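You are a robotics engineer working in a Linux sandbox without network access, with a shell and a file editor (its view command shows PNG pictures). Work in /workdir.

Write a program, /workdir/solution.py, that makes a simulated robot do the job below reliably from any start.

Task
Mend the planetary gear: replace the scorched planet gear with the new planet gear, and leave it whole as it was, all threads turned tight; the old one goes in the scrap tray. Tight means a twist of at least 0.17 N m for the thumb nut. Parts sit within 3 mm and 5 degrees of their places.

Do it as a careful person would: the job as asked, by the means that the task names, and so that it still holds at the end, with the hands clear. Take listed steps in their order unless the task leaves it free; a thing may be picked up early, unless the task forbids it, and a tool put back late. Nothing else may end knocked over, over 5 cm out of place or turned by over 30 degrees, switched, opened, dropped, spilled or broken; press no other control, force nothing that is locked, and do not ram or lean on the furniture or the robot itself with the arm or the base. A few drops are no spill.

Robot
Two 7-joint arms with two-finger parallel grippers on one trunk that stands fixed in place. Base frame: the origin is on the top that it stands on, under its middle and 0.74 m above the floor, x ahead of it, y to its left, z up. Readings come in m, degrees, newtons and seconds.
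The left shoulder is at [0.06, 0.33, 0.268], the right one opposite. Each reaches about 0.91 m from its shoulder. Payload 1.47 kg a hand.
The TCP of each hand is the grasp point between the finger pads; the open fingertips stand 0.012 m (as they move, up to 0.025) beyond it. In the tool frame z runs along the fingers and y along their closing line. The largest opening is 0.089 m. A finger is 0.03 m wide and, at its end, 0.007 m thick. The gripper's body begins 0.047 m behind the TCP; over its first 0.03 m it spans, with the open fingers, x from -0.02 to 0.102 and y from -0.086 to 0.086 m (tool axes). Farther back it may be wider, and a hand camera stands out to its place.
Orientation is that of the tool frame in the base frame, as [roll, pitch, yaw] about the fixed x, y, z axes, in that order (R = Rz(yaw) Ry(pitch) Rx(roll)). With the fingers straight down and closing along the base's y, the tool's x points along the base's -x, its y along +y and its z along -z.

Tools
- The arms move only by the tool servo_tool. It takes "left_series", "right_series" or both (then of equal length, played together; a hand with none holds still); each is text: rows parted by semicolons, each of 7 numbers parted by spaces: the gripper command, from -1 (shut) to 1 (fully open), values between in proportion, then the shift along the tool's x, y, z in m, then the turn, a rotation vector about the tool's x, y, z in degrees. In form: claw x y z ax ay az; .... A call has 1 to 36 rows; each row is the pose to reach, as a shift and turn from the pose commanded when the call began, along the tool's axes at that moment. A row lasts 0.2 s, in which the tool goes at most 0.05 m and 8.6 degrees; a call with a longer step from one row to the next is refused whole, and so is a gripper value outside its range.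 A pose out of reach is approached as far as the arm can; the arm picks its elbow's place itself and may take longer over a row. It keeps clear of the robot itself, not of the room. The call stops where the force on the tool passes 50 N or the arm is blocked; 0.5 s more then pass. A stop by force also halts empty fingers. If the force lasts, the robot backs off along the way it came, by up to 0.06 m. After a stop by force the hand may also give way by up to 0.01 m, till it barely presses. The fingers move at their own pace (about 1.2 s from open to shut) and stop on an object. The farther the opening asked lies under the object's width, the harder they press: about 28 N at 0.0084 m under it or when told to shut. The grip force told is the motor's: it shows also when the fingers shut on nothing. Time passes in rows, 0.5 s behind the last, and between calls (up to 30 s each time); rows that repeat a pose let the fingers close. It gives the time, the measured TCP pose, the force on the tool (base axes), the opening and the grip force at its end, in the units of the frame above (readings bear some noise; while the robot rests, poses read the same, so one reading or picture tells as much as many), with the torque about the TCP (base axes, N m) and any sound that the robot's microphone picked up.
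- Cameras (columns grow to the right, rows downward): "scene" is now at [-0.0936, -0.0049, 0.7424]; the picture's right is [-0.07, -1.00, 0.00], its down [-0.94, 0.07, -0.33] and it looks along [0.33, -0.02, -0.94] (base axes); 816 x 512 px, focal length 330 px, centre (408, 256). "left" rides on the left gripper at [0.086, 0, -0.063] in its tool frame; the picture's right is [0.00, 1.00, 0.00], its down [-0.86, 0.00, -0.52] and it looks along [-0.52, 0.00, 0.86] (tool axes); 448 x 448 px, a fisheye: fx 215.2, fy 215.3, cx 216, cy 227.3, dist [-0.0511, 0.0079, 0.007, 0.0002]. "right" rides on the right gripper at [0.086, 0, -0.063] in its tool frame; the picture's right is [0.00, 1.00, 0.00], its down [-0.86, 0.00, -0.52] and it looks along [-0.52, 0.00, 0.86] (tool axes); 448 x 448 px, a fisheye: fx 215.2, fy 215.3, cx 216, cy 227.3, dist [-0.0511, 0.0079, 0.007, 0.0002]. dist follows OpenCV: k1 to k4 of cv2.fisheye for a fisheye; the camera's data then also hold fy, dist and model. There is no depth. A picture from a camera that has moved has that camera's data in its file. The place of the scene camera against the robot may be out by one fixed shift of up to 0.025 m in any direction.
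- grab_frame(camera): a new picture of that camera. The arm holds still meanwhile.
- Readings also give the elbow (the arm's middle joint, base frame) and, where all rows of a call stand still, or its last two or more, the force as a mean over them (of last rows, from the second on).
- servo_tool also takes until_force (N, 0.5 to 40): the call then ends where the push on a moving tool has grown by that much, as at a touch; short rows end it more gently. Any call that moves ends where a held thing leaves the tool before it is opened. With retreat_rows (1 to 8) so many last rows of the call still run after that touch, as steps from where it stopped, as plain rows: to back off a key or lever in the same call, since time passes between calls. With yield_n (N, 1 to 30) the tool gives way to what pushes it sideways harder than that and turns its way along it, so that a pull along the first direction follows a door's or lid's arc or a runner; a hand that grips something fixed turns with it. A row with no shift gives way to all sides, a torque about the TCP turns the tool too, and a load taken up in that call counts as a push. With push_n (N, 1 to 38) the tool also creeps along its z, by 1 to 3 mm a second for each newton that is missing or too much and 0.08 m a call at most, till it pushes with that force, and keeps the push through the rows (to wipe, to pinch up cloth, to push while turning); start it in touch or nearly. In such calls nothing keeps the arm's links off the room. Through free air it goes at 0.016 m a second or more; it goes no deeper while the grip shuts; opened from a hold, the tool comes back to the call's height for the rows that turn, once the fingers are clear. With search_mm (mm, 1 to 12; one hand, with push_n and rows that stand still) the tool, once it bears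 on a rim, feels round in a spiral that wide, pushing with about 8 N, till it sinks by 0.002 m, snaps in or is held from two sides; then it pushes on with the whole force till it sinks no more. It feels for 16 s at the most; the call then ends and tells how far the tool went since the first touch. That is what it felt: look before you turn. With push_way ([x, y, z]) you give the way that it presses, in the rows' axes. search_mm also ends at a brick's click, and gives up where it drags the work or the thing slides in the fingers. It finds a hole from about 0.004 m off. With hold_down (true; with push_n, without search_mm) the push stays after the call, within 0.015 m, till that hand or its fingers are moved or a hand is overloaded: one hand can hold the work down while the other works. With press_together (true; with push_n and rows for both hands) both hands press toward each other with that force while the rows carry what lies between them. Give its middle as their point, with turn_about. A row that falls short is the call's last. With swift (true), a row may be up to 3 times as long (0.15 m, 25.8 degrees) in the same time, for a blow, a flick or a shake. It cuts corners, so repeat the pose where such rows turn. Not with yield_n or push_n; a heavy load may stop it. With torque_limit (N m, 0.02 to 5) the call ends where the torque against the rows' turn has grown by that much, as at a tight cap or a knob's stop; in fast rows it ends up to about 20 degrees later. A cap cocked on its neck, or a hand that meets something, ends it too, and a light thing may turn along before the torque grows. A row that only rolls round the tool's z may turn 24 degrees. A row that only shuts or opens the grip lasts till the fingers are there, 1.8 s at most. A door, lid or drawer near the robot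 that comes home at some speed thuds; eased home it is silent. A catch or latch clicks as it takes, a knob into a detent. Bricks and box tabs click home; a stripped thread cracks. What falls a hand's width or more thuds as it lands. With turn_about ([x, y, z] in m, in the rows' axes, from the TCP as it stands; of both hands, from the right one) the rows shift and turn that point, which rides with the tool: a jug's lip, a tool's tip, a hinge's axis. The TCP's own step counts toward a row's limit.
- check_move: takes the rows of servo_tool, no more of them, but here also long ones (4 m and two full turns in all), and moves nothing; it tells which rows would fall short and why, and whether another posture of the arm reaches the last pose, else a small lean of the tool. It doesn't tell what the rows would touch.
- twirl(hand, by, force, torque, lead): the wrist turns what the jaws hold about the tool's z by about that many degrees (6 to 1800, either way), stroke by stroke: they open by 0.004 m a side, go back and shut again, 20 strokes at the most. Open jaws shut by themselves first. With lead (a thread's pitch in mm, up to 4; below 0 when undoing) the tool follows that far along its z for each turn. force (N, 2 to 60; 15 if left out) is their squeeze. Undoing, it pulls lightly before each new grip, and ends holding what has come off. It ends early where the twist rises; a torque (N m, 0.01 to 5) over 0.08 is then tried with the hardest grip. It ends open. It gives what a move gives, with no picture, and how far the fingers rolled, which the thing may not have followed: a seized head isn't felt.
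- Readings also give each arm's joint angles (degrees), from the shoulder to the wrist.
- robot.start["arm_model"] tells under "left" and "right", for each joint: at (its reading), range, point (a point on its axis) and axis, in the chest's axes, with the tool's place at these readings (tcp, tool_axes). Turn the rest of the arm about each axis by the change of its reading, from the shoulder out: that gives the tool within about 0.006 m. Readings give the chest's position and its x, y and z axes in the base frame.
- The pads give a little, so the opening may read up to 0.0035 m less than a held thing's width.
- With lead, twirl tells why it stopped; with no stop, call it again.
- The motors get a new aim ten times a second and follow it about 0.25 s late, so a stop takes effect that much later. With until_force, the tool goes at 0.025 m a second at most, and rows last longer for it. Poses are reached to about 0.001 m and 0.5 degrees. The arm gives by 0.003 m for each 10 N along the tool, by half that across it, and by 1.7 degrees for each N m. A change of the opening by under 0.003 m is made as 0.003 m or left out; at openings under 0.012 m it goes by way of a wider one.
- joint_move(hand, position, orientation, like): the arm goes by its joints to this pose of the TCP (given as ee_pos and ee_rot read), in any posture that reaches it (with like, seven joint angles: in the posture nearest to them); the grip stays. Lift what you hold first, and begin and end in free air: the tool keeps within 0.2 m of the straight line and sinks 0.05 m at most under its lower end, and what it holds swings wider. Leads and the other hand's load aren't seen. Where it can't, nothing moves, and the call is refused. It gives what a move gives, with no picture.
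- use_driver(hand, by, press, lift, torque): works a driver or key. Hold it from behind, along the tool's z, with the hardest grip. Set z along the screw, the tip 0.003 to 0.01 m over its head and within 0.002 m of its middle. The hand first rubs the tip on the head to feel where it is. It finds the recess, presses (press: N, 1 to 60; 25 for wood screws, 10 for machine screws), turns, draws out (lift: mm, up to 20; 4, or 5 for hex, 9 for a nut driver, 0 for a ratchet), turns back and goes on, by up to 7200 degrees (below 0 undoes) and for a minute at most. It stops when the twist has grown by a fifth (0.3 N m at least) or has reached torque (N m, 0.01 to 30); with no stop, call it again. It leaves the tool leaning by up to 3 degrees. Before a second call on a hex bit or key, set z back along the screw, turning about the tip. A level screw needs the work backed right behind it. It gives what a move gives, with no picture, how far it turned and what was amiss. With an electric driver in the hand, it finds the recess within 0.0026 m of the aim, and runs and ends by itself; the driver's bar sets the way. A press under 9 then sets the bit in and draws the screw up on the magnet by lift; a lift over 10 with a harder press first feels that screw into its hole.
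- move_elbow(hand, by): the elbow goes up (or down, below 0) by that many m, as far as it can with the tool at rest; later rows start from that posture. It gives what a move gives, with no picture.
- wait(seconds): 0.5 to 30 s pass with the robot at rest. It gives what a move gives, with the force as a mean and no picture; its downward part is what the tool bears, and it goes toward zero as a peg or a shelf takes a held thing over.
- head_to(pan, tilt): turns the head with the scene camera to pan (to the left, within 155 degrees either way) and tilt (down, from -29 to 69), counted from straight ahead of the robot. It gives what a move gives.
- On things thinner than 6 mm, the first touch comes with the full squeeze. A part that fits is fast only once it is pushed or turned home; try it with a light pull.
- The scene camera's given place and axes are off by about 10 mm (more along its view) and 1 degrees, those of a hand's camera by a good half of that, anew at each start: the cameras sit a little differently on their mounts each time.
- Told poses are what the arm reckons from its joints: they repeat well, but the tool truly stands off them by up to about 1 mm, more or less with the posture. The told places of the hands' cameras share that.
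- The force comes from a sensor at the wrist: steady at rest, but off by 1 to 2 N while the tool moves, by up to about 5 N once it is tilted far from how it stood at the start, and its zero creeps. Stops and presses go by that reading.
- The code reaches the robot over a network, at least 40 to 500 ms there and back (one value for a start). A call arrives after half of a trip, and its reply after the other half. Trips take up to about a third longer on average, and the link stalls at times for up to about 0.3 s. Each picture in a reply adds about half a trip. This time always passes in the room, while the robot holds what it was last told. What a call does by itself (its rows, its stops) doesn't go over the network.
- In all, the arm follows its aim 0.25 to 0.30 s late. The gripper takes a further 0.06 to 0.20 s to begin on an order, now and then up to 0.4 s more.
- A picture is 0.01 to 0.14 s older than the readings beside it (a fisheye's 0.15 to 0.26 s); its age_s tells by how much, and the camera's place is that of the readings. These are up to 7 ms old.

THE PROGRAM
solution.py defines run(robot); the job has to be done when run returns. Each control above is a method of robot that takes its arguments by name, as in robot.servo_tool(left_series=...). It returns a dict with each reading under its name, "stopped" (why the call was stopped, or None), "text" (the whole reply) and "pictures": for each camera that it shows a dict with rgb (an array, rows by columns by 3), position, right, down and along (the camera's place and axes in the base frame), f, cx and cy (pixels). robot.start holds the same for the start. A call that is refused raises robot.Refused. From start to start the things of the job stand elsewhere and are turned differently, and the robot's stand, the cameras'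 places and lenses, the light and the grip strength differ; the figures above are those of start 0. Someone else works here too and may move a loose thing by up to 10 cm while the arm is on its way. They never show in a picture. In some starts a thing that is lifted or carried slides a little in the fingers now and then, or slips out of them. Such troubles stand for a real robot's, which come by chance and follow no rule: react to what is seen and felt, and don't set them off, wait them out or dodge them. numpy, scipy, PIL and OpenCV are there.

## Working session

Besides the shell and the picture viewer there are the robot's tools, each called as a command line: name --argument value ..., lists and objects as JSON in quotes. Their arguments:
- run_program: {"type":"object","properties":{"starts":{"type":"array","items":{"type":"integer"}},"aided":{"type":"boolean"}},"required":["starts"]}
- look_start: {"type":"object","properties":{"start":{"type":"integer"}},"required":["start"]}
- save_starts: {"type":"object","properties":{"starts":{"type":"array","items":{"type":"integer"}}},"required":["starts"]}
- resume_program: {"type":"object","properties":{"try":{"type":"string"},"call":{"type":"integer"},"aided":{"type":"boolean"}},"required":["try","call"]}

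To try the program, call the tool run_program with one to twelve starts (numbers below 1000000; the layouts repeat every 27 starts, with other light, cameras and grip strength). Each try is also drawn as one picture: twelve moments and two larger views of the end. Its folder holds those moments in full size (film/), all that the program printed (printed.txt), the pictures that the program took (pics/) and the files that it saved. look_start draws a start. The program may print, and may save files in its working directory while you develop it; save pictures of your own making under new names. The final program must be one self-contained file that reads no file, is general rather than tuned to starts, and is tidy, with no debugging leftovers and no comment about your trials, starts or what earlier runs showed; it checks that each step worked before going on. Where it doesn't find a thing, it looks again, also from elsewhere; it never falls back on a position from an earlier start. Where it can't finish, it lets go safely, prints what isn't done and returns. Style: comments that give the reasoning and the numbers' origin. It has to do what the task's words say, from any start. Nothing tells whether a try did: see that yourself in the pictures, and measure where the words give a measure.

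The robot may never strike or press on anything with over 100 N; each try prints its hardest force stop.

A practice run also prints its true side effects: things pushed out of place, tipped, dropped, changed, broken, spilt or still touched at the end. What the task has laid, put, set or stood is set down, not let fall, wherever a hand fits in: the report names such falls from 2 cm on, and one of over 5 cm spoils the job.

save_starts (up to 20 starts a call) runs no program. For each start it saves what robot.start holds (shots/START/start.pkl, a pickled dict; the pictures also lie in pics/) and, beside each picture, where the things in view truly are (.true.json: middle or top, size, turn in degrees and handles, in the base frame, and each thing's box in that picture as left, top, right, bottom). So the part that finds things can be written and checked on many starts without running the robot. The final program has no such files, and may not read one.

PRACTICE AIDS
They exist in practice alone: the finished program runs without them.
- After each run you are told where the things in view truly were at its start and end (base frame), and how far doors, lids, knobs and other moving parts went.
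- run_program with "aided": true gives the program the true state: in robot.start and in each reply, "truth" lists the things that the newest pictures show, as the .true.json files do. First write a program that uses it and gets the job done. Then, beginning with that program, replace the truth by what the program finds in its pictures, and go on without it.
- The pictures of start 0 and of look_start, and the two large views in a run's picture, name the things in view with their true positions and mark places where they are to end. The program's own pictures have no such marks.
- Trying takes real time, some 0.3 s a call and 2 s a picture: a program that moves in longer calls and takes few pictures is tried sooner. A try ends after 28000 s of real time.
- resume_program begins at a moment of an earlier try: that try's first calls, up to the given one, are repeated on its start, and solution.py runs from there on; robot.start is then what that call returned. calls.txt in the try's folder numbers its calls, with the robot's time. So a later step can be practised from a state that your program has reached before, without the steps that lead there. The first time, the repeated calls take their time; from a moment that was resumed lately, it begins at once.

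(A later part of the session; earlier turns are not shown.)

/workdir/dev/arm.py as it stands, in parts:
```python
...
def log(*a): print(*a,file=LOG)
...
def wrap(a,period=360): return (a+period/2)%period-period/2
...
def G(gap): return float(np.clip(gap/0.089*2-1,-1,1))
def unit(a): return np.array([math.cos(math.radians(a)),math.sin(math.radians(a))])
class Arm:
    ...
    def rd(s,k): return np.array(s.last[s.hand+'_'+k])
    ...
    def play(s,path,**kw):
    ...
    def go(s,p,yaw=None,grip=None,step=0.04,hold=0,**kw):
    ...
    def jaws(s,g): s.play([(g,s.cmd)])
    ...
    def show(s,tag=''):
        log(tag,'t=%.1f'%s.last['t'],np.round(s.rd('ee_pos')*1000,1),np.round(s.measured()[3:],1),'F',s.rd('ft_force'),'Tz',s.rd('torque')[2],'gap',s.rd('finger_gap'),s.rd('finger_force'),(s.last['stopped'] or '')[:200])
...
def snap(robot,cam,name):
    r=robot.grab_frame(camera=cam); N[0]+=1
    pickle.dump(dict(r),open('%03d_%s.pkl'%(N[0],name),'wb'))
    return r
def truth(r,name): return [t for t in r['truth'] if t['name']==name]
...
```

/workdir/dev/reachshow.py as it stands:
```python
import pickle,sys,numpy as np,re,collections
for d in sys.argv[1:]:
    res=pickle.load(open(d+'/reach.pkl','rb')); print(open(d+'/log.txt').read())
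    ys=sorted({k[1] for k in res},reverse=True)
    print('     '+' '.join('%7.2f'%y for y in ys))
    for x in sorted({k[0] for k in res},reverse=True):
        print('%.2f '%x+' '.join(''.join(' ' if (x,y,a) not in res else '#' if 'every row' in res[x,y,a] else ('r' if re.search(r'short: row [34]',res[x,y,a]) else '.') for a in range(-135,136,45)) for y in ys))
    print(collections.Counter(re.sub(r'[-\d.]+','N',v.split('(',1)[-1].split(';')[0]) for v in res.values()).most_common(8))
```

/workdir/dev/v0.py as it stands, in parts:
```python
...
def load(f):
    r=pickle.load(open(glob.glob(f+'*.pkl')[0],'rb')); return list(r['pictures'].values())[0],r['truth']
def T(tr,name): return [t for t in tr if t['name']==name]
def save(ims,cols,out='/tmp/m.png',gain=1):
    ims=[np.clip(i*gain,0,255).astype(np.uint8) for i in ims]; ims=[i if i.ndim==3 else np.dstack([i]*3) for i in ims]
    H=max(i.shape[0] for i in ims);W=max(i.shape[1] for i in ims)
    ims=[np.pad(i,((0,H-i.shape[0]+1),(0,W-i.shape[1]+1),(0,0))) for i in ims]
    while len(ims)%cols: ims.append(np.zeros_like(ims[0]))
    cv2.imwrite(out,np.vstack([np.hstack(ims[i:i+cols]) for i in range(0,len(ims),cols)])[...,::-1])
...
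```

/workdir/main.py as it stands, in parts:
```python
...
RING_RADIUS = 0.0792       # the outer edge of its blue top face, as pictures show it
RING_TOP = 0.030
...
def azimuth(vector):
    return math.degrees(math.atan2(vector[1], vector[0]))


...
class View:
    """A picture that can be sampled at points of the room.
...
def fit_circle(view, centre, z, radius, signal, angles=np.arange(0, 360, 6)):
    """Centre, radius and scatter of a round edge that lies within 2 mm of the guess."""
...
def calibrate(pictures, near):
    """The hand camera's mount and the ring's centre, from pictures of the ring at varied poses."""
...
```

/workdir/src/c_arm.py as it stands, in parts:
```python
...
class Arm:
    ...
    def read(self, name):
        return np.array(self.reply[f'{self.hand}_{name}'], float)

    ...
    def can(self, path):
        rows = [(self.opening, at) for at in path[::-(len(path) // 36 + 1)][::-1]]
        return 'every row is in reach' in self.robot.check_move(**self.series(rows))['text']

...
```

```bash
cd /workdir; grep -v screw runs/016_start19/log.txt | cut -c1-170; grep -h screw runs/016_start19/log.txt | head -17 | cut -c1-120
```

```text
  63s c63 p13 gripped hand wheel expected [-0.0002 0.0000] seen [-0.0013 0.0005] F [-0.4000 0.3000 0.3000]
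  65s c64 p13 SOUND (heard: pop)
  67s c67 p14 lifted hand wheel [-0.0011 0.0007]
  72s c74 p16 over spot hand wheel [0.3067 0.0596] 66.0000 [0.0000 0.0005]
  76s c76 p16 set down hand wheel -0.0004 stopped in row 9 (left hand): the force on the tool changed by as much as was asked; the commanded pose now lies on the row's li
  80s c80 p17 parked ([0.3088 0.0624], 0.0000) [0.3074 0.0594] 65.9000
  95s c91 p18 gripped thumb nut expected [-0.0000 -0.0003] seen [-0.0010 0.0002] F [-2.6 1.3 0.1000]
 180s c111 p19 lifted thumb nut [0.0012 0.0006]
 187s c118 p21 over spot thumb nut [0.1467 -0.1044] -44.0000 [-0.0004 0.0007]
 190s c120 p21 set down thumb nut 0.0001 stopped in row 8 (left hand): the force on the tool changed by as much as was asked; the commanded pose now lies on the row's lin
 194s c124 p22 parked ([0.1474 -0.1046], 0.0000) [0.1467 -0.1050] 27.4000
 203s c133 p23 gripped thumb nut expected [-0.0000 -0.0005] seen [-0.0003 -0.0001] F [-1.6 0.1000 0.7]
 289s c153 p24 lifted thumb nut [0.0015 0.0003]
 293s c160 p26 over spot thumb nut [0.2947 -0.0084] 66.0000 [0.0014 0.0007]
 298s c162 p26 set down thumb nut 0.0001 stopped in row 9 (left hand): the force on the tool changed by as much as was asked; the commanded pose now lies on the row's lin
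 302s c166 p27 parked ([0.2951 -0.0064], 0.0000) [0.2951 -0.0087] 137.8000
 313s c175 p28 gripped thumb nut expected [-0.0003 -0.0004] seen [-0.0008 0.0002] F [-3.3 -1.1 -0.1000]
 397s c195 p29 lifted thumb nut [0.0020 0.0006]
 402s c202 p31 over spot thumb nut [0.2027 0.1756] 22.0000 [0.0015 0.0009]
 406s c204 p31 set down thumb nut 0.0001 stopped in row 9 (left hand): the force on the tool changed by as much as was asked; the commanded pose now lies on the row's lin
 409s c208 p32 parked ([0.2050 0.1771], 0.0000) [0.2034 0.1754] 93.8000
 421s c220 p33 gripped carrier expected [0.0003 -0.0003] seen [-0.0005 0.0009] F [0.0000 -2.3 0.4000]
 426s c224 p34 lifted carrier [0.0002 0.0011]
 431s c231 p36 over spot carrier [0.3067 0.1636] 0.0000 [-0.0004 0.0010]
 435s c233 p36 set down carrier 0.0003 stopped in row 8 (left hand): the force on the tool changed by as much as was asked; the commanded pose now lies on the row's line,
 439s c237 p37 parked ([0.3073 0.1640], 0.4032) [0.3068 0.1637] -119.7703
 454s c250 p38 gripped scorched planet expected [-0.0001 -0.0002] seen None F [-0.2000 0.4000 0.4000]
 458s c254 p39 lifted scorched planet [-0.0006 0.0011]
 462s c259 p40 tray ([0.0407 -0.1684], 0) ([0.0407 -0.1684], 116) [0.0407 -0.1684 0.0459 0.0000 0.0000 -0.0000]
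 465s c264 p41 tray ([0.0407 -0.1684], 116) ([0.0437 -0.1684], 112) [0.0407 -0.1684 0.0459 0.0000 0.0000 -0.0000]
 468s c266 p41 set down scorched planet 0.0002 stopped in row 8 (left hand): the force on the tool changed by as much as was asked; the commanded pose now lies on the row
 484s c285 p45 picked new planet expected [-0.0001 0.0002] seen [-0.0005 0.0008]
 489s c291 p46 hover new planet [-0.0005 0.0008] [0.0006 0.0010]
 493s c293 p46 probe new planet [0.0000 0.0000] miss [-0.0002 -0.0002] then [0.0001 0.0004] foot 0.0288 F [0.0000 0.3000 -0.1000]
 495s c294 p46 home new planet 0 -0.0002 F [-0.5 0.4000 0.6]
 498s c298 p47 fitted new planet None
 511s c312 p50 picked carrier expected [-0.0004 0.0007] seen [-0.0006 0.0010]
 516s c318 p51 hover carrier [-0.0006 0.0010] [-0.0006 0.0008]
 524s c323 p51 probe carrier [0.0000 0.0000] miss [0.0001 0.0000] then [-0.0001 -0.0001] foot 0.0663 F [-0.3000 0.3000 -0.4000]
 527s c325 p51 home carrier 0 -0.0003 F [0.1000 0.3000 1.0]
 530s c329 p52 fitted carrier [0.0005 -0.0001]
 542s c343 p55 picked thumb nut expected [0.0000 0.0003] seen [-0.0000 0.0008]
 548s c348 p56 hover thumb nut [-0.0000 0.0008] [0.0015 0.0005]
 556s c353 p56 probe thumb nut [0.0000 0.0000] miss [0.0001 -0.0001] then [-0.0003 -0.0005] foot 0.0510 F [0.1000 0.3000 0.6]
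 635s c372 p56 tighten 0.1000
 636s c373 p56 tighten 0.3300
 637s c374 p56 tighten 0.1800
 638s c375 p56 tighten 0.1900
 639s c376 p56 tighten 0.2700
 640s c377 p56 tighten 0.1300
 641s c378 p56 tighten 0.2400
 642s c379 p56 tighten 0.2300
 645s c383 p57 fitted thumb nut [-0.0000 -0.0001]
 660s c397 p60 picked thumb nut expected [0.0008 0.0006] seen [0.0005 0.0005]
 664s c402 p61 hover thumb nut [0.0005 0.0005] [0.0006 0.0008]
 669s c405 p61 probe thumb nut [0.0000 0.0000] miss [0.0001 0.0001] then [-0.0008 -0.0005] foot 0.0510 F [-0.3000 0.1000 0.6]
 750s c424 p61 tighten 0.0300
 750s c425 p61 tighten 0.2000
 751s c426 p61 tighten 0.2200
 752s c427 p61 tighten 0.1100
 754s c428 p61 tighten 0.2400
 754s c429 p61 tighten 0.1700
 756s c430 p61 tighten 0.2100
 756s c431 p61 tighten 0.2300
 762s c435 p62 fitted thumb nut [-0.0000 0.0001]
 774s c449 p65 picked thumb nut expected [-0.0000 0.0003] seen [-0.0008 0.0013]
 778s c454 p66 hover thumb nut [-0.0008 0.0013] [0.0006 0.0005]
 782s c456 p66 probe thumb nut [0.0000 0.0000] miss [0.0000 0.0002] then [-0.0001 -0.0002] foot 0.0506 F [0.4000 -0.1000 0.8]
 861s c475 p66 tighten 0.1500
 862s c476 p66 tighten 0.3900
 863s c477 p66 tighten 0.2200
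 864s c478 p66 tighten 0.2100
 865s c479 p66 tighten 0.1900
 866s c480 p66 tighten 0.1400
 867s c481 p66 tighten 0.3400
 868s c482 p66 tighten 0.2000
 872s c486 p67 fitted thumb nut [0.0000 0.0000]
 885s c500 p70 picked hand wheel expected [0.0003 -0.0003] seen [-0.0004 0.0009]
 890s c505 p71 hover hand wheel [-0.0004 0.0009] [-0.0021 0.0007]
 893s c507 p71 probe hand wheel [0.0000 0.0000] miss [0.0001 -0.0002] then [-0.0002 -0.0001] foot 0.0685 F [-0.1000 0.0000 0.0000]
 895s c508 p71 SOUND (heard: snap)
 895s c508 p71 wheel 0.0006 [-0.4000 0.5 -0.3000]
 898s c512 p72 fitted hand wheel [0.0013 -0.0005]
 905s c514 p72 END
 558s c354 p56 screw 0 0.0505 F [-0.6 5.7 3.4] T 0.0000 None
 562s c355 p56 screw 1 0.0497 F [0.3000 3.4 1.6] T -0.0200 None
 567s c356 p56 screw 2 0.0491 F [-0.4000 2.9 1.6] T -0.0300 None
 572s c357 p56 screw 3 0.0494 F [0.7 -2.4 -9.9] T 0.0000 None
 577s c358 p56 screw 4 0.0486 F [0.0000 2.0 1.0] T -0.0200 None
 582s c359 p56 screw 5 0.0479 F [-0.5 2.7 1.5] T -0.0200 None
 586s c360 p56 screw 6 0.0476 F [-0.3000 3.4 1.7] T 0.0000 None
 591s c361 p56 screw 7 0.0474 F [-0.2000 2.7 1.9] T 0.0100 None
 596s c362 p56 screw 8 0.0466 F [-0.5 2.6 1.8] T 0.0100 None
 601s c363 p56 screw 9 0.0459 F [-0.7 2.8 1.6] T -0.0100 None
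 606s c364 p56 screw 10 0.0457 F [-0.3000 3.0 1.7] T -0.0400 None
 611s c365 p56 screw 11 0.0455 F [-0.3000 2.5 1.5] T 0.0100 None
 616s c366 p56 screw 12 0.0454 F [-0.3000 2.8 1.6] T 0.0100 None
 621s c367 p56 screw 13 0.0444 F [-1.0 3.0 1.8] T 0.0100 None
 626s c368 p56 screw 14 0.0441 F [-0.8 2.7 1.7] T 0.0100 None
 630s c369 p56 screw 15 0.0443 F [-0.1000 -0.8 0.2000] T 0.2300 None
 671s c406 p61 screw 0 0.0506 F [-0.4000 0.7 0.6] T -0.0300 None
```

```bash
cd /workdir; for s in 6 17; do echo == $s; grep -E "probe|home|wheel|tray|STOP|SOUND" runs/016_start$s/log.txt | cut -c1-150; grep -E "tighten" runs/016_start$s/log.txt | awk '{printf "%s ",$NF}'; echo; done; tail -12 runs/016_start1/log.txt | cut -c1-150
```

```text
== 6
  62s c63 p13 gripped hand wheel expected [-0.0001 0.0000] seen [-0.0003 -0.0006] F [0.2000 1.2 0.9]
  64s c64 p13 SOUND (heard: pop)
  66s c67 p14 lifted hand wheel [-0.0003 -0.0007]
  71s c74 p16 over spot hand wheel [0.2963 -0.0362] 0.0000 [-0.0009 -0.0007]
  76s c76 p16 set down hand wheel -0.0014 stopped in row 8 (right hand): the force on the tool changed by as much as was asked; the commanded pose now
 454s c257 p40 tray ([0.2133 0.2458], 0) ([0.2223 0.2398], 88) [0.2133 0.2458 0.0462 0.0000 -0.0000 0.0000]
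 456s c262 p41 tray ([0.2223 0.2398], 88) ([0.2223 0.2398], 92) [0.2223 0.2398 0.0462 0.0000 -0.0000 0.0000]
 489s c294 p46 probe new planet [0.0000 0.0000] miss [0.0001 0.0008] then [0.0002 -0.0006] foot 0.0284 F [-0.1000 0.9 -0.9]
 491s c295 p46 home new planet 0 -0.0002 F [-0.3000 0.7 -0.1000]
 518s c322 p51 probe carrier [0.0000 0.0000] miss [-0.0000 -0.0000] then [0.0003 -0.0003] foot 0.0655 F [-0.1000 0.9 -1.3]
 521s c324 p51 home carrier 0 -0.0002 F [-0.5 0.8 0.2000]
 550s c352 p56 probe thumb nut [0.0000 0.0000] miss [-0.0002 -0.0007] then [-0.0001 0.0002] foot 0.0507 F [-0.6 0.9 -0.7]
 671s c406 p61 probe thumb nut [0.0000 0.0000] miss [0.0000 0.0001] then [-0.0001 -0.0006] foot 0.0506 F [-0.9 0.6 0.1000]
 786s c460 p66 probe thumb nut [0.0000 0.0000] miss [0.0002 0.0006] then [-0.0005 -0.0008] foot 0.0506 F [-0.8 1.0 0.2000]
 892s c504 p70 picked hand wheel expected [-0.0001 -0.0002] seen [-0.0016 -0.0011]
 897s c509 p71 hover hand wheel [-0.0016 -0.0011] [-0.0012 -0.0013]
 900s c511 p71 probe hand wheel [0.0000 0.0000] miss [0.0001 0.0002] then [0.0003 -0.0002] foot 0.0699 F [-1.0 1.1 -0.3000]
 902s c512 p71 wheel 0.0012 [-1.1 1.1 0.5]
 906s c516 p72 fitted hand wheel [0.0005 -0.0002]
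0.2300 0.1700 0.1900 0.2300 0.0900 0.3300 0.2000 0.2100 0.2500 0.1700 0.3100 0.1600 0.2400 0.2200 0.0900 0.2800 0.1500 0.0800 0.2300 0.1400 0.3400 0.2000 0.1400 0.2400 
== 17
  72s c61 p13 gripped hand wheel expected [-0.0004 -0.0000] seen [-0.0009 0.0005] F [-0.2000 -0.1000 0.8]
  74s c62 p13 SOUND (heard: pop)
  76s c65 p14 lifted hand wheel [-0.0010 0.0006]
  82s c72 p16 over spot hand wheel [0.3067 0.0357] 22.0000 [-0.0003 0.0008]
  87s c74 p16 set down hand wheel -0.0003 stopped in row 8 (left hand): the force on the tool changed by as much as was asked; the commanded pose now 
 496s c258 p40 tray ([0.0407 -0.1443], 0) ([0.0467 -0.1473], 96) [0.0407 -0.1443 0.0461 0.0000 0.0000 -0.0000]
 499s c263 p41 tray ([0.0467 -0.1473], 96) ([0.0467 -0.1473], 96) [0.0467 -0.1473 0.0461 0.0000 0.0000 -0.0000]
 537s c295 p46 probe new planet [0.0000 0.0000] miss [0.0002 -0.0003] then [0.0005 0.0007] foot 0.0290 F [-0.2000 -0.5 0.0000]
 539s c296 p46 home new planet 0 -0.0000 F [-0.4000 -0.4000 0.7]
 569s c323 p51 probe carrier [0.0000 0.0000] miss [-0.0001 0.0001] then [0.0001 0.0002] foot 0.0657 F [-0.2000 -0.6 -0.4000]
 572s c325 p51 home carrier 0 -0.0001 F [-0.2000 -0.5 0.6]
 603s c352 p56 probe thumb nut [0.0000 0.0000] miss [-0.0000 0.0001] then [-0.0004 -0.0008] foot 0.0507 F [-0.6 -0.3000 1.0]
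 725s c405 p61 probe thumb nut [0.0000 0.0000] miss [-0.0001 0.0001] then [0.0001 0.0003] foot 0.0512 F [0.1000 0.2000 0.8]
 848s c458 p66 probe thumb nut [0.0000 0.0000] miss [-0.0000 0.0002] then [0.0000 -0.0001] foot 0.0506 F [0.1000 -0.5 0.5]
 960s c502 p70 picked hand wheel expected [-0.0006 0.0005] seen [-0.0019 -0.0003]
 965s c507 p71 hover hand wheel [-0.0019 -0.0003] [-0.0017 -0.0005]
 974s c512 p71 probe hand wheel [0.0000 0.0000] miss [0.0010 0.0001] then [-0.0002 0.0000] foot 0.0693 F [-0.3000 -0.4000 0.0000]
 976s c513 p71 wheel 0.0013 [-1.2 0.5 1.9]
 979s c517 p72 fitted hand wheel [0.0002 -0.0008]
0.3200 0.2600 0.1700 0.3700 0.2000 0.2300 0.3300 0.2000 0.2000 0.2900 0.2900 0.1200 0.3200 0.2000 0.3100 0.2300 0.2100 0.2900 0.2900 0.0400 0.1400 0.1100 0.1100 0.1800 
    ~~~~^^^^^^^^^^^^^^^^^^
  File "solution.py", line 1129, in run
    Job(robot).work()
    ~~~~~~~~~~~~~~~^^
  File "solution.py", line 1115, in work
    self.scrap()
    ~~~~~~~~~~^^
  File "solution.py", line 990, in scrap
    at = self.first_reachable(self.tray_poses(*tray), 72)
  File "solution.py", line 752, in first_reachable
    raise OutOfReach('no way leads there')
<run_path>.OutOfReach: no way leads there
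```

```bash
cd /workdir; cat > dev/rec.py <<'E'
import pickle,sys,glob,numpy as np,cv2
sys.path[:0]=['/workdir','/workdir/dev']
from v0 import save
np.set_printoptions(linewidth=200,suppress=True,precision=2)
def record(d):
    out=[]; f=open(glob.glob(f'/workdir/runs/{d}')[0]+'/record.pkl','rb')
    while True:
        try: out.append(pickle.load(f))
        except EOFError: return out
def pictures(rec):
    """1-based list of (picture, last reading, truth, call number)"""
    out=[None]; last=rec[0][2]
    for n,(name,kw,r) in enumerate(rec):
        if isinstance(r,dict) and 'left_ee_pos' in r: last=r
        if name=='grab_frame': out.append((r['pictures'][kw['camera']],last,r.get('truth'),n,kw['camera']))
    return out
E
python - <<'E'
import sys; sys.path.insert(0,'dev')
from rec import *
rec=record('016_start19'); P=pictures(rec)
print(rec[76][2]['stopped']); print(rec[508][2]['stopped'])
ims=[]
for p in (18,19,21,23,24,26,55,56,60,61,65,66):
    pic,r,tr,n,h=P[p]; tp=np.array(r[h+'_ee_pos'])
    t=min([t for t in tr if t['name']=='thumb nut'],key=lambda t:np.linalg.norm(t['centre']-tp))
    print(p,(np.array(t['centre'])-tp)*1e3,t['tilt'],(np.array(t['foot_top_z'])-tp[2])*1e3,r[h+'_ee_rot'],r[h+'_finger_gap'],r[h+'_ft_force'])
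    ims.append(cv2.resize(pic['rgb'][235:315,176:256],None,fx=2.6,fy=2.6,interpolation=cv2.INTER_CUBIC))
save(ims,6,gain=2)
E
```

```text
stopped in row 9 (left hand): the force on the tool changed by as much as was asked; the commanded pose now lies on the row's line, as far along as the tool got
stopped in row 7 (left hand): the force on the tool changed by as much as was asked; the commanded pose now lies on the row's line, as far along as the tool got
18 [ -0.1  -0.1 -21.2] 0 [-32.2 -10.2] [179.9, 0.2, -71.7] 0.0224 [-2.6, 1.3, 0.1]
19 [  0.2   0.4 -21.5] 0 [-32.5 -10.5] [-179.7, -0.2, 71.3] 0.0227 [-0.3, 0.3, -0.4]
21 [  0.6   0.3 -21.3] 0 [-32.3 -10.3] [179.9, 0.0, -44.0] 0.0227 [-0.2, 0.3, -0.3]
23 [  0.2  -0.6 -21.8] 0 [-32.8 -10.8] [179.8, 0.2, -71.7] 0.0224 [-1.6, 0.1, 0.7]
24 [  0.6   0.8 -21.9] 0 [-32.9 -10.9] [179.7, 0.3, 71.2] 0.0227 [-0.1, 0.3, -0.2]
26 [  0.5   1.4 -21.3] 0 [-32.3 -10.3] [180.0, -0.2, 66.1] 0.0227 [-0.3, 0.1, -0.2]
55 [  1.6  -0.4 -21.1] 1 [-32.1 -10.1] [-179.9, 0.0, -43.8] 0.0227 [0.0, 0.2, 0.3]
56 [  1.1   1.3 -20.7] 1 [-31.7  -9.7] [179.7, 0.0, 71.4] 0.0227 [0.0, 0.4, 0.2]
60 [  0.7   0.5 -21.5] 1 [-32.5 -10.5] [-180.0, 0.0, 65.9] 0.0227 [0.0, 0.3, 0.5]
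61 [  0.5   0.3 -21. ] 1 [-33. -10.] [-179.9, 0.3, 71.3] 0.0227 [-0.1, 0.4, 0.2]
65 [ -0.3   0.3 -21.1] 1 [-32.1 -10.1] [-180.0, 0.1, 22.1] 0.0227 [0.2, -0.1, 0.5]
66 [  0.5   0.  -20.9] 1 [-31.9  -9.9] [-179.8, -0.2, 71.3] 0.0227 [0.1, 0.2, 0.4]
```

View /tmp/m.png

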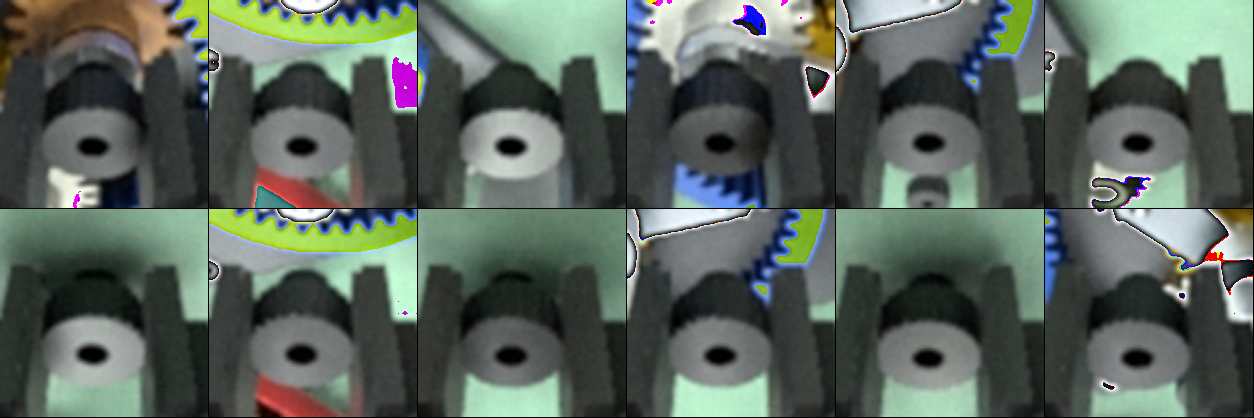

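```bash
cd /workdir; sed -i 's/np.clip(i\*gain,0,255)/np.clip(i*float(gain),0,255)/' dev/v0.py; python - <<'E'
import sys; sys.path.insert(0,'dev')
from rec import *
from scipy.spatial.transform import Rotation as Rot
rec=record('016_start19'); P=pictures(rec)
for p in (3,4,7,8,9,13,18,19,21,23,24,26,55,56,60,61,65,66):
    pic,r,tr,n,h=P[p]; tp=np.array(r[h+'_ee_pos']); R=Rot.from_euler('xyz',r[h+'_ee_rot'],degrees=True).as_matrix()
    C=R.T@np.array([pic['right'],pic['down'],pic['along']]).T
    if p==3: C0=C
    print(p,R.T@(pic['position']-tp)*1e3,Rot.from_matrix(C@C0.T).as_rotvec(degrees=True),r[h+'_ee_rot'],tp*1e3, pic['age_s'])
print(rec[P[55][3]][2]['text'])
E
```

```text
3 [ 85.79  -0.69 -62.75] [-0. -0.  0.] [179.9, 0.1, 0.0] [153.5  38.4 134.7] 0.212
4 [ 84.98  -0.04 -62.55] [ 0.05 -0.03  0.1 ] [180.0, 0.1, -65.0] [153.1  -2.2 135. ] 0.209
7 [ 85.78  -1.11 -62.6 ] [-0.05 -0.01  0.11] [-179.9, 0.2, 0.0] [153.2  78.1 135.1] 0.203
8 [ 86.94  -0.64 -62.6 ] [-0.04 -0.06  0.05] [180.0, 0.0, 64.9] [153.2  78.2 135.3] 0.223
9 [ 87.43  -0.54 -62.4 ] [-0.07 -0.04  0.05] [180.0, 0.0, 64.9] [193.2  37.9 134.8] 0.212
13 [ 86.   -0.8 -62.6] [-0.02  0.03  0.09] [180.0, 0.0, 0.0] [154.4  35.7  99.2] 0.2
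18 [ 85.04  -0.03 -62.5 ] [ 0.04 -0.02  0.08] [179.9, 0.2, -71.7] [132.1  -3.9  77.2] 0.222
19 [ 87.18  -0.41 -62.49] [-0.11 -0.06  0.1 ] [-179.7, -0.2, 71.3] [131.8  -3.4 124.5] 0.204
21 [ 85.44  -0.66 -62.3 ] [ 0.   -0.04  0.01] [179.9, 0.0, -44.0] [ 147.4 -105.3  125.3] 0.222
23 [ 85.29   0.27 -62.5 ] [ 0.03 -0.03  0.04] [179.8, 0.2, -71.7] [199.8  35.6  77.8] 0.198
24 [ 86.76  -0.48 -62.46] [-0.13  0.02  0.01] [179.7, 0.3, 71.2] [199.4  36.2 124.9] 0.197
26 [ 87.01  -0.62 -62.7 ] [-0.04  0.01  0.05] [180.0, -0.2, 66.1] [294.5  -7.4 125.3] 0.205
55 [ 85.16  -0.59 -62.5 ] [-0.01 -0.09  0.07] [-179.9, 0.0, -43.8] [ 147.4 -104.6   32.1] 0.208
56 [ 86.9   -0.43 -62.8 ] [-0.08 -0.04  0.07] [179.7, 0.0, 71.4] [132.9  -3.3 124.7] 0.203
60 [ 86.86  -0.51 -62.7 ] [-0.09  0.03  0.07] [-180.0, 0.0, 65.9] [295.3  -7.5  32.5] 0.21
61 [ 86.92  -0.92 -62.55] [-0.11  0.    0.04] [-179.9, 0.3, 71.3] [200.5  34.7 125. ] 0.209
65 [ 86.15  -1.13 -62.75] [-0.09  0.04  0.08] [-180.0, 0.1, 22.1] [205.3 176.7  32.1] 0.226
66 [ 87.05  -0.37 -62.2 ] [-0.04 -0.02  0.04] [-179.8, -0.2, 71.3] [133.5  75.  124.9] 0.214
taken
```

```bash
cd /workdir; cat > /tmp/t.py <<'E'
import sys; sys.path.insert(0,'dev')
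from rec import *
from main import *
Rot=Rotation
for s in (19,6,1,17):
    rec=record(f'016_start{s}'); P=pictures(rec)
    ct=np.array([t for t in P[2][2] if t['name']=='ring gear'][0]['centre'][:2])
    h=P[2][4]
    def tool(i): r=P[i][1]; return np.array(r[h+'_ee_pos']),Rot.from_euler('xyz',r[h+'_ee_rot'],degrees=True).as_matrix()
    def cam(i): p=P[i][0]; return p['position'],np.array([p['right'],p['down'],p['along']]).T
    idx=range(2,len(P)); 
    C=Rot.from_matrix([tool(i)[1].T@cam(i)[1] for i in idx]).mean().as_matrix()
    D=np.array([cam(i)[0]-tool(i)[0]-cam(i)[1]@C.T@[0.086,0,-0.063] for i in idx])*1e3
    print(s,'delta',D.mean(0),'sd cal',D[:11].std(0),'sd all',D.std(0))
    for var in 'abc':
        pics=[]
        for i in range(2,13):
            p=dict(P[i][0]); tp,R=tool(i)
            if var!='a':
                A=cam(i)[1] if var=='b' else R@C
                p['position']=tp+A@C.T@[0.086,0,-0.063]; p['right'],p['down'],p['along']=A.T
            pics.append(p)
        m,c=calibrate(pics,ct); F=[]
        for p in pics:
            v=View(p,m); ang=azimuth(c-v.place[:2])+np.arange(-140,141,2)
            f=fit_circle(v,c,RING_TOP,RING_RADIUS,blueness,ang); F.append([*(f[0]-c),f[1]-RING_RADIUS])
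        print('  ',var,'c',(c-ct)*1e3,'res sd',np.std(F,0)*1e3)
E
python /tmp/t.py
```

```text
19 delta [-0.12  1.03 -0.48] sd cal [0.15 0.23 0.14] sd all [0.16 0.17 0.16]
   a c [-0.34  0.63] res sd [0.16 0.16 0.11]
   b c [-0.06 -0.44] res sd [0.09 0.13 0.12]
   c c [-0.1  -0.43] res sd [0.11 0.12 0.11]
6 delta [-0.8  -0.75 -0.06] sd cal [0.15 0.2  0.21] sd all [0.16 0.18 0.18]
   a c [-0.7  -1.17] res sd [0.14 0.09 0.09]
   b c [ 0.19 -0.38] res sd [0.12 0.16 0.07]
   c c [ 0.1  -0.11] res sd [0.12 0.17 0.07]
1 delta [ 0.69 -0.92  0.01] sd cal [0.16 0.26 0.16] sd all [0.19 0.22 0.17]
   a c [ 0.38 -1.03] res sd [0.14 0.18 0.07]
   b c [-0.08 -0.03] res sd [0.14 0.12 0.08]
   c c [-0.06 -0.03] res sd [0.09 0.13 0.08]
17 delta [-0.39  0.82 -0.49] sd cal [0.19 0.18 0.18] sd all [0.16 0.17 0.16]
   a c [-0.27  0.68] res sd [0.17 0.17 0.09]
   b c [ 0.19 -0.11] res sd [0.16 0.13 0.08]
   c c [ 0.18 -0.19] res sd [0.16 0.15 0.08]
```

```bash
cd /workdir; python - <<'E'
import sys,re,collections; sys.path.insert(0,'dev')
from rec import *
rec=record('016_start1')
print(collections.Counter(re.sub(r'[-\d.]+','N',r['text'].split('(',1)[-1]) for n,k,r in rec if n=='check_move').most_common(8))
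print([i for i,(n,k,r) in enumerate(rec) if n!='check_move'][-4:])
E
tail -3 runs/016_start1/calls.txt | cut -c1-100; grep -v check_move runs/016_start1/calls.txt | tail -3 | cut -c1-100; python dev/reachshow.py runs/013_start6 | tail -16 | cut -c1-200
```

```text
[('row N: the arm would meet the other arm; short by N m and N degrees; no clear posture reaches the last pose from here; it does with the tool turned by [N, N, N] degrees about the base axes)', 87), ('row N: the arm would meet the other arm; short by N m and N degrees; another posture of the arm reaches the last pose)', 52), ('every row is in reach', 28), ('row N: the arm is stretched; short by N m and N degrees; no clear posture reaches the last pose from here; it does with the tool turned by [N, N, N] degrees about the base axes)', 5)]
[257, 258, 259, 260]
402 505.1 s check_move
403 505.2 s check_move
404 505.3 s check_move
258 487.4 s servo_tool
259 488.6 s wait
260 488.7 s grab_frame
park t=4.3 [209.8 890.7 379.8] [-75.    0.2   0.2] F [0.1 0.  0. ] Tz -0.01 gap 0.0888 0.0 
[ -79.8   25.7    7.5   57.7   -3.    96.8 -148.4]
park t=8.5 [ 209.6 -890.7  379.6] [74.9  0.  -0.3] F [0.  0.  0.1] Tz 0.0 gap 0.0888 0.2 
[ -84.2   25.7   14.4   58.3   -6.    96.6 -146.8]
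[ 66.1 -16.8   8.7 150.6   3.6  46.3  72.1]

        0.35    0.30    0.25    0.20    0.15    0.10    0.05   -0.00   -0.05   -0.10   -0.15   -0.20   -0.25   -0.30   -0.35
0.35 ....... .###### ####### ####### ####### ####### ####### ####### ####### ####### ####### ####### ####### ####### #######
0.30 ....... .###### ####### ####### ####### ####### ####### ####### ####### ####### ####### ####### ####### ####### #######
0.25 ....... .#..#.# .###### ####### ####### ####### ####### ####### ####### ####### ####### ####### ####### ####### #######
0.20 ....... ....... ....... .###### ####### ####### ####### ####### ####### ####### ####### .###### ....... ....... .......
0.15                 ....... .####.. .###### ####### ####### ####### ####### .###### .###### ....... .......                
0.10                         .##.... .###### .###### ####### #.###.# ####### .###### ..##### .......                        
0.05                         .##.#.. .###### .######                         .#####. ....### .......                        
0.00                 ....... ....... ..##### ....###                         .##.... ...#### ....... .......                
[('every row is in reach', 479), ("row N: the arm would meet the robot's body", 71), ('row N: the arm would meet the other arm', 57), ('row N: joint N, N at its end (N is at the shoulder)', 34), ('row
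```

View /workdir/runs/016_start17/film.png

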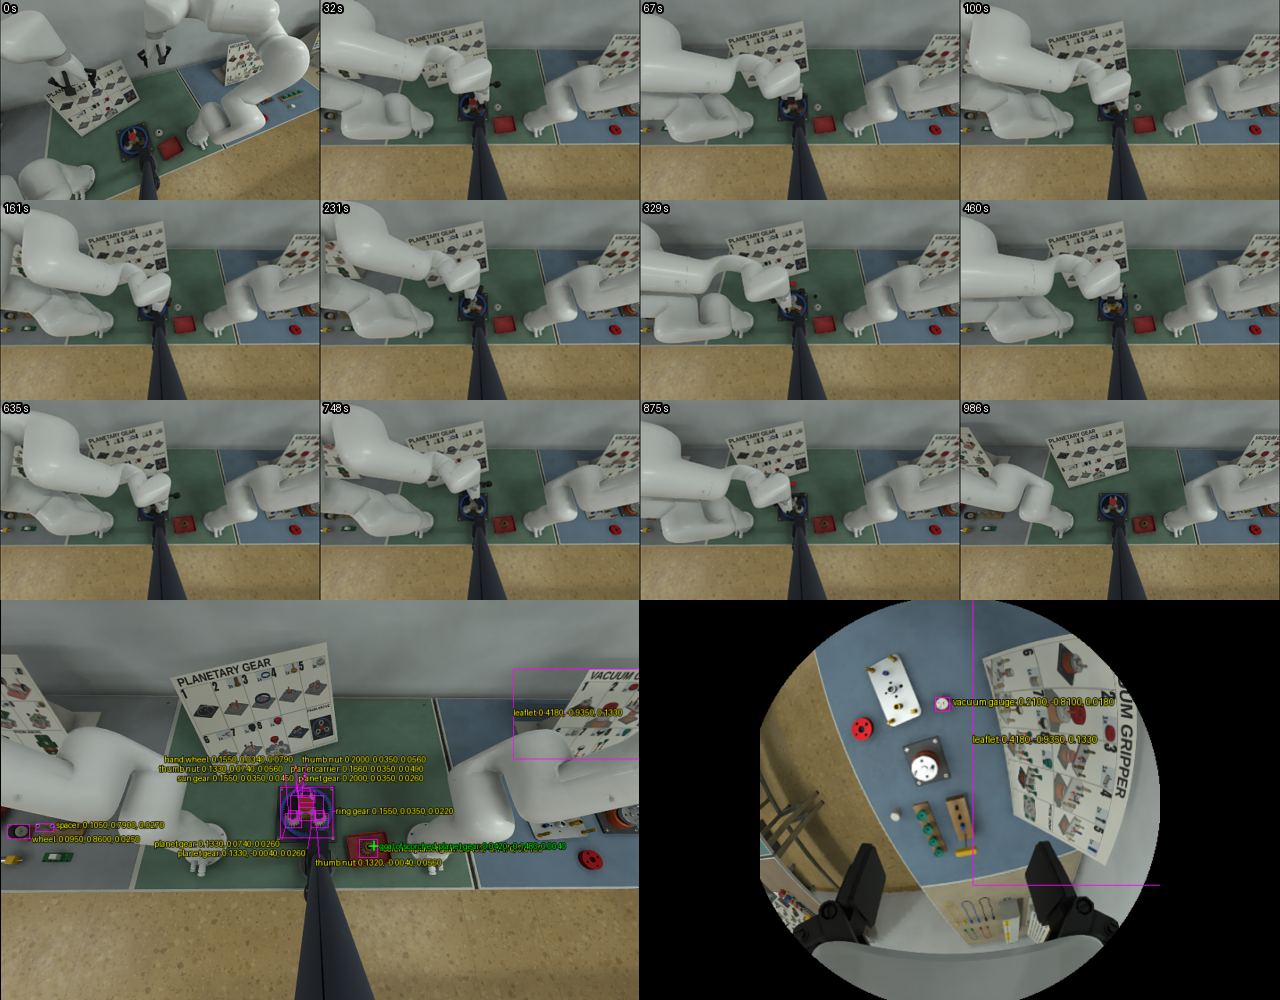

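```bash
cd /workdir; python - <<'E'
import sys,re,collections; sys.path.insert(0,'dev')
from rec import *
for s,h in ((17,'left'),(19,'left'),(6,'right')):
    rec=record(f'016_start{s}')
    L=open(f'runs/016_start{s}/log.txt').read().split('\n')
    cs=[int(l.split()[1][1:]) for l in L if 'tighten' in l]
    for k in range(3):
        out=[]
        for c in range(cs[8*k]-5,cs[8*k]+9):
            r=rec[c][2]; tp=np.array(r[h+'_ee_pos'])
            t=min([t for t in r['truth'] if t['name']=='thumb nut'],key=lambda t:np.linalg.norm(t['centre']-tp))
            out.append('%.0f/%.0f/%.2f'%(r[h+'_ee_rot'][2],t['yaw'],r[h+'_torque'][2]))
        print(s,k,*out, r[h+'_finger_force'],rec[c-1][2][h+'_finger_force'],rec[c-1][2][h+'_ft_force'])
E
```

```text
17 0 -71/-180/0.02 -71/37/0.01 -71/-12/0.24 72/-12/0.01 72/-12/0.02 60/-13/0.32 48/-16/0.26 36/-16/0.17 24/-17/0.37 12/-17/0.20 0/-17/0.23 -12/-18/0.33 -24/-18/0.20 -24/-18/0.00 0.1 28.1 [-0.3, 3.2, 0.0]
17 1 -72/-161/0.03 -72/56/0.06 -71/5/0.30 72/5/0.02 72/5/0.00 60/4/0.20 48/4/0.29 36/4/0.29 24/4/0.12 12/4/0.32 -0/3/0.20 -12/3/0.31 -24/3/0.23 -24/3/0.01 0.1 28.0 [-0.1, 1.8, 0.1]
17 2 -72/-161/0.03 -72/56/0.03 -71/5/0.33 72/5/0.00 71/5/0.00 60/4/0.21 48/4/0.29 36/4/0.29 24/4/0.04 12/3/0.14 -0/3/0.11 -12/3/0.11 -24/3/0.18 -25/3/0.00 0.0 27.4 [-2.0, 1.8, 0.1]
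19 0 -72/-159/0.01 -72/58/0.01 -71/7/0.23 71/7/-0.02 71/7/0.06 59/7/0.10 48/6/0.33 36/6/0.18 24/6/0.19 12/6/0.27 -0/6/0.13 -12/5/0.24 -24/5/0.23 -25/5/-0.01 0.0 27.8 [0.3, 3.6, 1.1]
19 1 -72/-159/0.00 -72/58/0.01 -71/3/0.20 71/3/-0.01 72/3/0.05 60/3/0.03 48/3/0.20 36/3/0.22 24/3/0.11 12/2/0.24 -0/2/0.17 -12/2/0.21 -24/2/0.23 -25/2/-0.01 0.2 28.0 [2.3, 3.4, 0.4]
19 2 -72/-159/-0.01 -72/58/0.04 -71/8/0.26 72/8/0.00 71/8/-0.08 60/8/0.15 48/8/0.39 36/7/0.22 24/7/0.21 12/7/0.19 -0/7/0.14 -12/7/0.34 -24/6/0.20 -24/6/-0.02 0.0 28.3 [0.9, -4.2, 0.5]
6 0 -71/-142/0.07 -72/172/0.08 -72/171/0.16 71/171/0.01 71/171/-0.06 60/171/0.23 48/170/0.17 36/170/0.19 24/170/0.23 12/170/0.09 -0/170/0.33 -12/169/0.20 -24/169/0.21 -25/169/0.01 0.0 27.6 [-0.9, 0.6, -0.9]
6 1 -72/11/0.04 -72/-132/0.08 -71/180/0.17 72/180/0.03 71/180/0.13 60/180/0.25 48/179/0.17 36/179/0.31 23/179/0.16 12/179/0.24 -0/179/0.22 -12/179/0.09 -24/178/0.28 -25/178/0.02 0.1 27.9 [-1.8, 5.8, -0.8]
6 2 -72/10/0.05 -72/-133/0.06 -72/-177/0.19 72/-177/0.02 72/-177/0.04 60/-177/0.15 48/-177/0.08 36/-178/0.23 24/-178/0.14 12/-178/0.34 0/-178/0.20 -12/-178/0.14 -24/-179/0.24 -25/-179/0.04 0.0 28.0 [-4.0, 5.6, -5.4]
```

```bash
cd /workdir; cat dev/arm.py > solution.py; cat >> solution.py <<'E'

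def run(robot):
    c=np.array([0.155,0.035]); A=Arm(robot,'left'); H='left'; A.cmd[3]=wrap(A.cmd[3]); A.grip=G(0.055)
    def heard(): return [l for l in A.last['text'].split('\n') if 'heard' in l]
    def wheelz(): return truth(A.last,'hand wheel')[0]['foot_top_z']
    A.go([*c,0.125],0); A.go([*c,0.1],step=0.01); A.jaws(-1)
    for f in (6,10,14,18,22,26):
        A.play([(-1,A.cmd)]*8,push_n=f); A.show('push %d'%f); log(heard(),wheelz())
    q=A.cmd.copy()
    for k in range(1,9):
        A.play([(-1,q+[0,0,0.001*k,0,0,0])]*3); A.show('pull %d'%k); log(heard(),wheelz())
    A.go([*c,0.125],step=0.01); A.go([0.3,0.035,0.125]); A.go([0.3,0.035,0.045]); A.go([0.3,0.035,0.03],step=0.002,until_force=2); A.jaws(G(0.055)); A.go([0.3,0.035,0.125])
    for az in (240,120,0):
        st=c+0.045*unit(az)
        def ny(): return min(truth(A.last,'thumb nut'),key=lambda t:np.linalg.norm(t['centre'][:2]-st))['yaw']
        A.go([*st,0.125],-40,grip=G(0.032)); snap(robot,H,'nut'); A.go([*st,0.0775],step=0.01); A.jaws(-1); q=A.cmd.copy(); out=[]
        for a in list(range(0,45,3))+list(range(45,101,8))+list(range(96,-40,-4)):
            A.play([(-1,q+[0,0,0,a,0,0])]); out.append('%d/%.0f/%.2f'%(a,ny(),A.rd('torque')[2]))
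        log(az,*out)
        A.jaws(G(0.032)); A.go([*st,0.125])
E
```

```text
(no output)
```

resume_program --try "016_start17" --call 517 --aided true

```text
start 17: the program ran to its end; ended at 1206 s after 209 calls; force stops 0; side effects: none; picture: runs/017_start17/film.png
truly, at the start (base frame, m): ring gear middle [0.155, 0.035, 0.022], turned 0.0 degrees; planet gear middle [0.2, 0.035, 0.026], turned 10.0 degrees; planet gear middle [0.133, 0.074, 0.026], turned 130.0 degrees; planet gear middle [0.149, -0.116, 0.012], turned 21.0 degrees; sun gear middle [0.155, 0.035, 0.045], turned 0.0 degrees; planet carrier middle [0.166, 0.035, 0.049], turned -90.0 degrees; thumb nut middle [0.2, 0.035, 0.056], turned -90.0 degrees; thumb nut middle [0.133, 0.074, 0.056], turned -90.0 degrees; thumb nut middle [0.132, -0.004, 0.056], turned -90.0 degrees; hand wheel middle [0.155, 0.035, 0.078], turned 0.0 degrees; scorched planet gear middle [0.132, -0.004, 0.026], turned -110.0 degrees; scrap top [0.042, -0.148, 0.004], turned 97.0 degrees; leaflet middle [0.445, 0.158, 0.133], turned -71.0 degrees
truly, at the end (base frame, m): ring gear middle [0.155, 0.035, 0.022], turned 0.0 degrees; planet gear middle [0.2, 0.035, 0.026], turned 10.0 degrees; planet gear middle [0.133, 0.074, 0.026], turned 130.0 degrees; planet gear middle [0.133, -0.004, 0.026], turned 89.0 degrees; sun gear middle [0.155, 0.035, 0.045], turned 2.0 degrees; planet carrier middle [0.166, 0.035, 0.049], turned -90.0 degrees; thumb nut middle [0.2, 0.035, 0.056], turned 2.0 degrees; thumb nut middle [0.133, 0.074, 0.056], turned 2.0 degrees; thumb nut middle [0.132, -0.004, 0.056], turned -20.0 degrees; hand wheel middle [0.301, 0.036, 0.014], turned 2.0 degrees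; scorched planet gear middle [0.046, -0.147, 0.016], turned -169.0 degrees; scrap top [0.042, -0.148, 0.004], turned 97.0 degrees; leaflet middle [0.445, 0.158, 0.133], turned -71.0 degrees; scrap tray middle [0.042, -0.148, 0.012], turned 97.0 degrees; leaflet middle [0.418, -0.935, 0.133], turned -90.0 degrees; vacuum gauge middle [0.21, -0.81, 0.018], turned -90.0 degrees
```

```bash
cd /workdir; cut -c1-900 runs/017_start17/log.txt
```

```text
push 6 t=988.2 [154.8  34.  100.1] [-0.1  0.   0.1] F [-1.6  2.5  7.8] Tz 0.01 gap 0.0389 27.6 
[] [0.065, 0.092]
push 10 t=990.5 [154.9  34.1 100.1] [-0.1  0.   0. ] F [-2.1  2.2  9.8] Tz 0.01 gap 0.0389 27.0 
[] [0.065, 0.092]
push 14 t=992.8 [154.9  33.9 100. ] [-0.1 -0.1  0.1] F [-2.7  3.4 12.7] Tz 0.01 gap 0.0389 27.5 
[] [0.065, 0.092]
push 18 t=995.2 [154.8  33.8  99. ] [-0.1 -0.1  0.2] F [-3.8  5.5 17.9] Tz 0.01 gap 0.0389 26.8 
['heard: snap'] [0.064, 0.091]
push 22 t=997.5 [155.   33.5  98.9] [-0.1 -0.1  0.2] F [-4.5  7.6 23.1] Tz 0.01 gap 0.0389 27.5 
[] [0.064, 0.091]
push 26 t=999.8 [155.3  33.4  98.9] [-0.1 -0.1  0.3] F [-4.7  8.7 25.9] Tz 0.01 gap 0.0389 27.4 
[] [0.064, 0.092]
pull 1 t=1001.1 [155.   33.4  98.8] [0.  0.1 0.3] F [-2.7  7.8 22.9] Tz 0.01 gap 0.0389 27.2 
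[] [0.064, 0.092]
pull 2 t=1002.4 [155.2  33.5  98.9] [-0.1  0.   0.2] F [-3.7  6.9 20.6] Tz 0.01 gap 0.0389 27.2 
[] [0.064, 0.092]
pull 3 t=1003.7 [155.2  33.5  98.8] [-0.1  0.   0.2] F [-3.4  5.5 17.8] Tz 0.02 gap 0.0389 26.9 
[] [0.064, 0.092]
pull 4 t=1005.1 [155.3  33.6  98.8] [-0.1  0.   0.1] F [-3.2  4.8 15.8] Tz 0.01 gap 0.0389 27.3 
[] [0.064, 0.092]
pull 5 t=1006.4 [155.   33.7  98.8] [-0.1  0.1  0.1] F [-1.   3.5 12. ] Tz 0.01 gap 0.0389 26.6 
[] [0.064, 0.092]
pull 6 t=1007.7 [155.2  33.8  98.8] [-0.1  0.   0. ] F [-1.9  2.4  9.7] Tz 0.01 gap 0.0389 27.7 
[] [0.064, 0.092]
pull 7 t=1009.0 [155.2  33.9  98.8] [-0.1  0.  -0.1] F [-1.6  1.3  7.1] Tz 0.0 gap 0.0389 27.7 
[] [0.064, 0.092]
pull 8 t=1010.4 [155.3  34.   98.7] [-0.1  0.  -0.1] F [-1.2  0.1  4.4] Tz 0.0 gap 0.0389 26.7 
[] [0.064, 0.092]
240 0/-18/-0.04 3/-18/-0.19 6/-17/-0.23 9/-17/-0.20 12/-16/-0.32 15/-13/-0.23 18/-10/-0.19 21/-7/-0.28 24/-4/-0.27 27/-1/-0.17 30/2/-0.13 33/5/-0.13 36/8/-0.16 39/11/0.00 42/14/-0.06 45/17/-0.08 53/25/-0.01 61/33/-0.01 69/41/-0.01 77/49/-0.03 85/57/0.01 93/65/-0.01 96/68/-0.03 92/64/0.02 88/60/-0.02 84/56/0.02 80/52/-0.03 76/49/0.00 72/44/-0.03 68/40/0.01 64/37/0.02 60/33/-0.04 56/29/0.03 52/25/0.06 48/21/0.01 44/17/0.09 40/13/0.05 36/9/0.17 32/5/0.18 28/2/0.14 24/-2/0.22 20/-4/0.27 16/-7/0.27 12/-10/0.32 8/-13/0.40 4/-16/0.38 0/-18/0.31 -4/-18/0.22 -8/-18/0.18 -12/-19/0.20 -16/-19/0.19 -20/-19/0.11 -24/-19/0.15 -28/-19/0.26 -32/-20/0.30 -36/-20/0.25
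120 0/3/-0.04 3/4/-0.37 6/7/-0.36 9/10/-0.24 12/13/-0.24 15/16/-0.15 18/19/-0.12 21/22/-0.19 24/25/-0.13 27/28/-0.10 30/31/-0.04 33/34/0.03 36/37/-0.07 39/40/-0.09 42/44/-0.04 45/46/0.00 53/54/0.04 61/63/-0.02 69/70/0.00 77/78/-0.03 85/86/0.02 93/94/0.00 96/98/-0.03 92/94/0.00 88/90/-0.02 84/85/-0.02 80/81/-0.03 76/78/0.02 72/73/-0.02 68/70/-0.02 64/66/-0.02 60/62/-0.03 56/58/0.02 52/54/0.01 48/50/-0.06 44/46/0.04 40/42/-0.01 36/38/0.03 32/34/0.05 28/31/0.16 24/27/0.20 20/23/0.22 16/19/0.16 12/16/0.28 8/13/0.34 4/11/0.25 0/8/0.37 -4/6/0.40 -8/3/0.43 -12/3/0.28 -16/3/0.18 -20/2/0.14 -24/2/0.16 -28/2/0.18 -32/2/0.23 -36/2/0.26
0 0/3/-0.05 3/5/-0.36 6/8/-0.34 9/11/-0.29 12/14/-0.23 15/17/-0.26 18/20/-0.19 21/23/-0.14 24/26/-0.14 27/29/-0.14 30/32/-0.14 33/35/-0.03 36/38/-0.07 39/41/-0.02 42/44/-0.09 45/47/0.00 53/55/-0.05 61/63/-0.02 69/71/0.00 77/79/-0.04 85/87/-0.02 93/95/-0.01 96/98/0.00 92/94/0.01 88/90/0.00 84/86/0.02 80/82/0.00 76/78/-0.04 72/74/0.00 68/70/-0.01 64/66/-0.01 60/62/-0.02 56/58/-0.03 52/55/0.02 48/50/0.04 44/46/0.00 40/42/0.05 36/39/0.06 32/35/0.12 28/31/0.11 24/27/0.09 20/23/0.12 16/20/0.26 12/17/0.22 8/14/0.31 4/11/0.31 0/8/0.34 -4/6/0.36 -8/3/0.43 -12/3/0.23 -16/3/0.28 -20/2/0.23 -24/2/0.19 -28/2/0.07 -32/2/0.15 -36/2/0.26
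```

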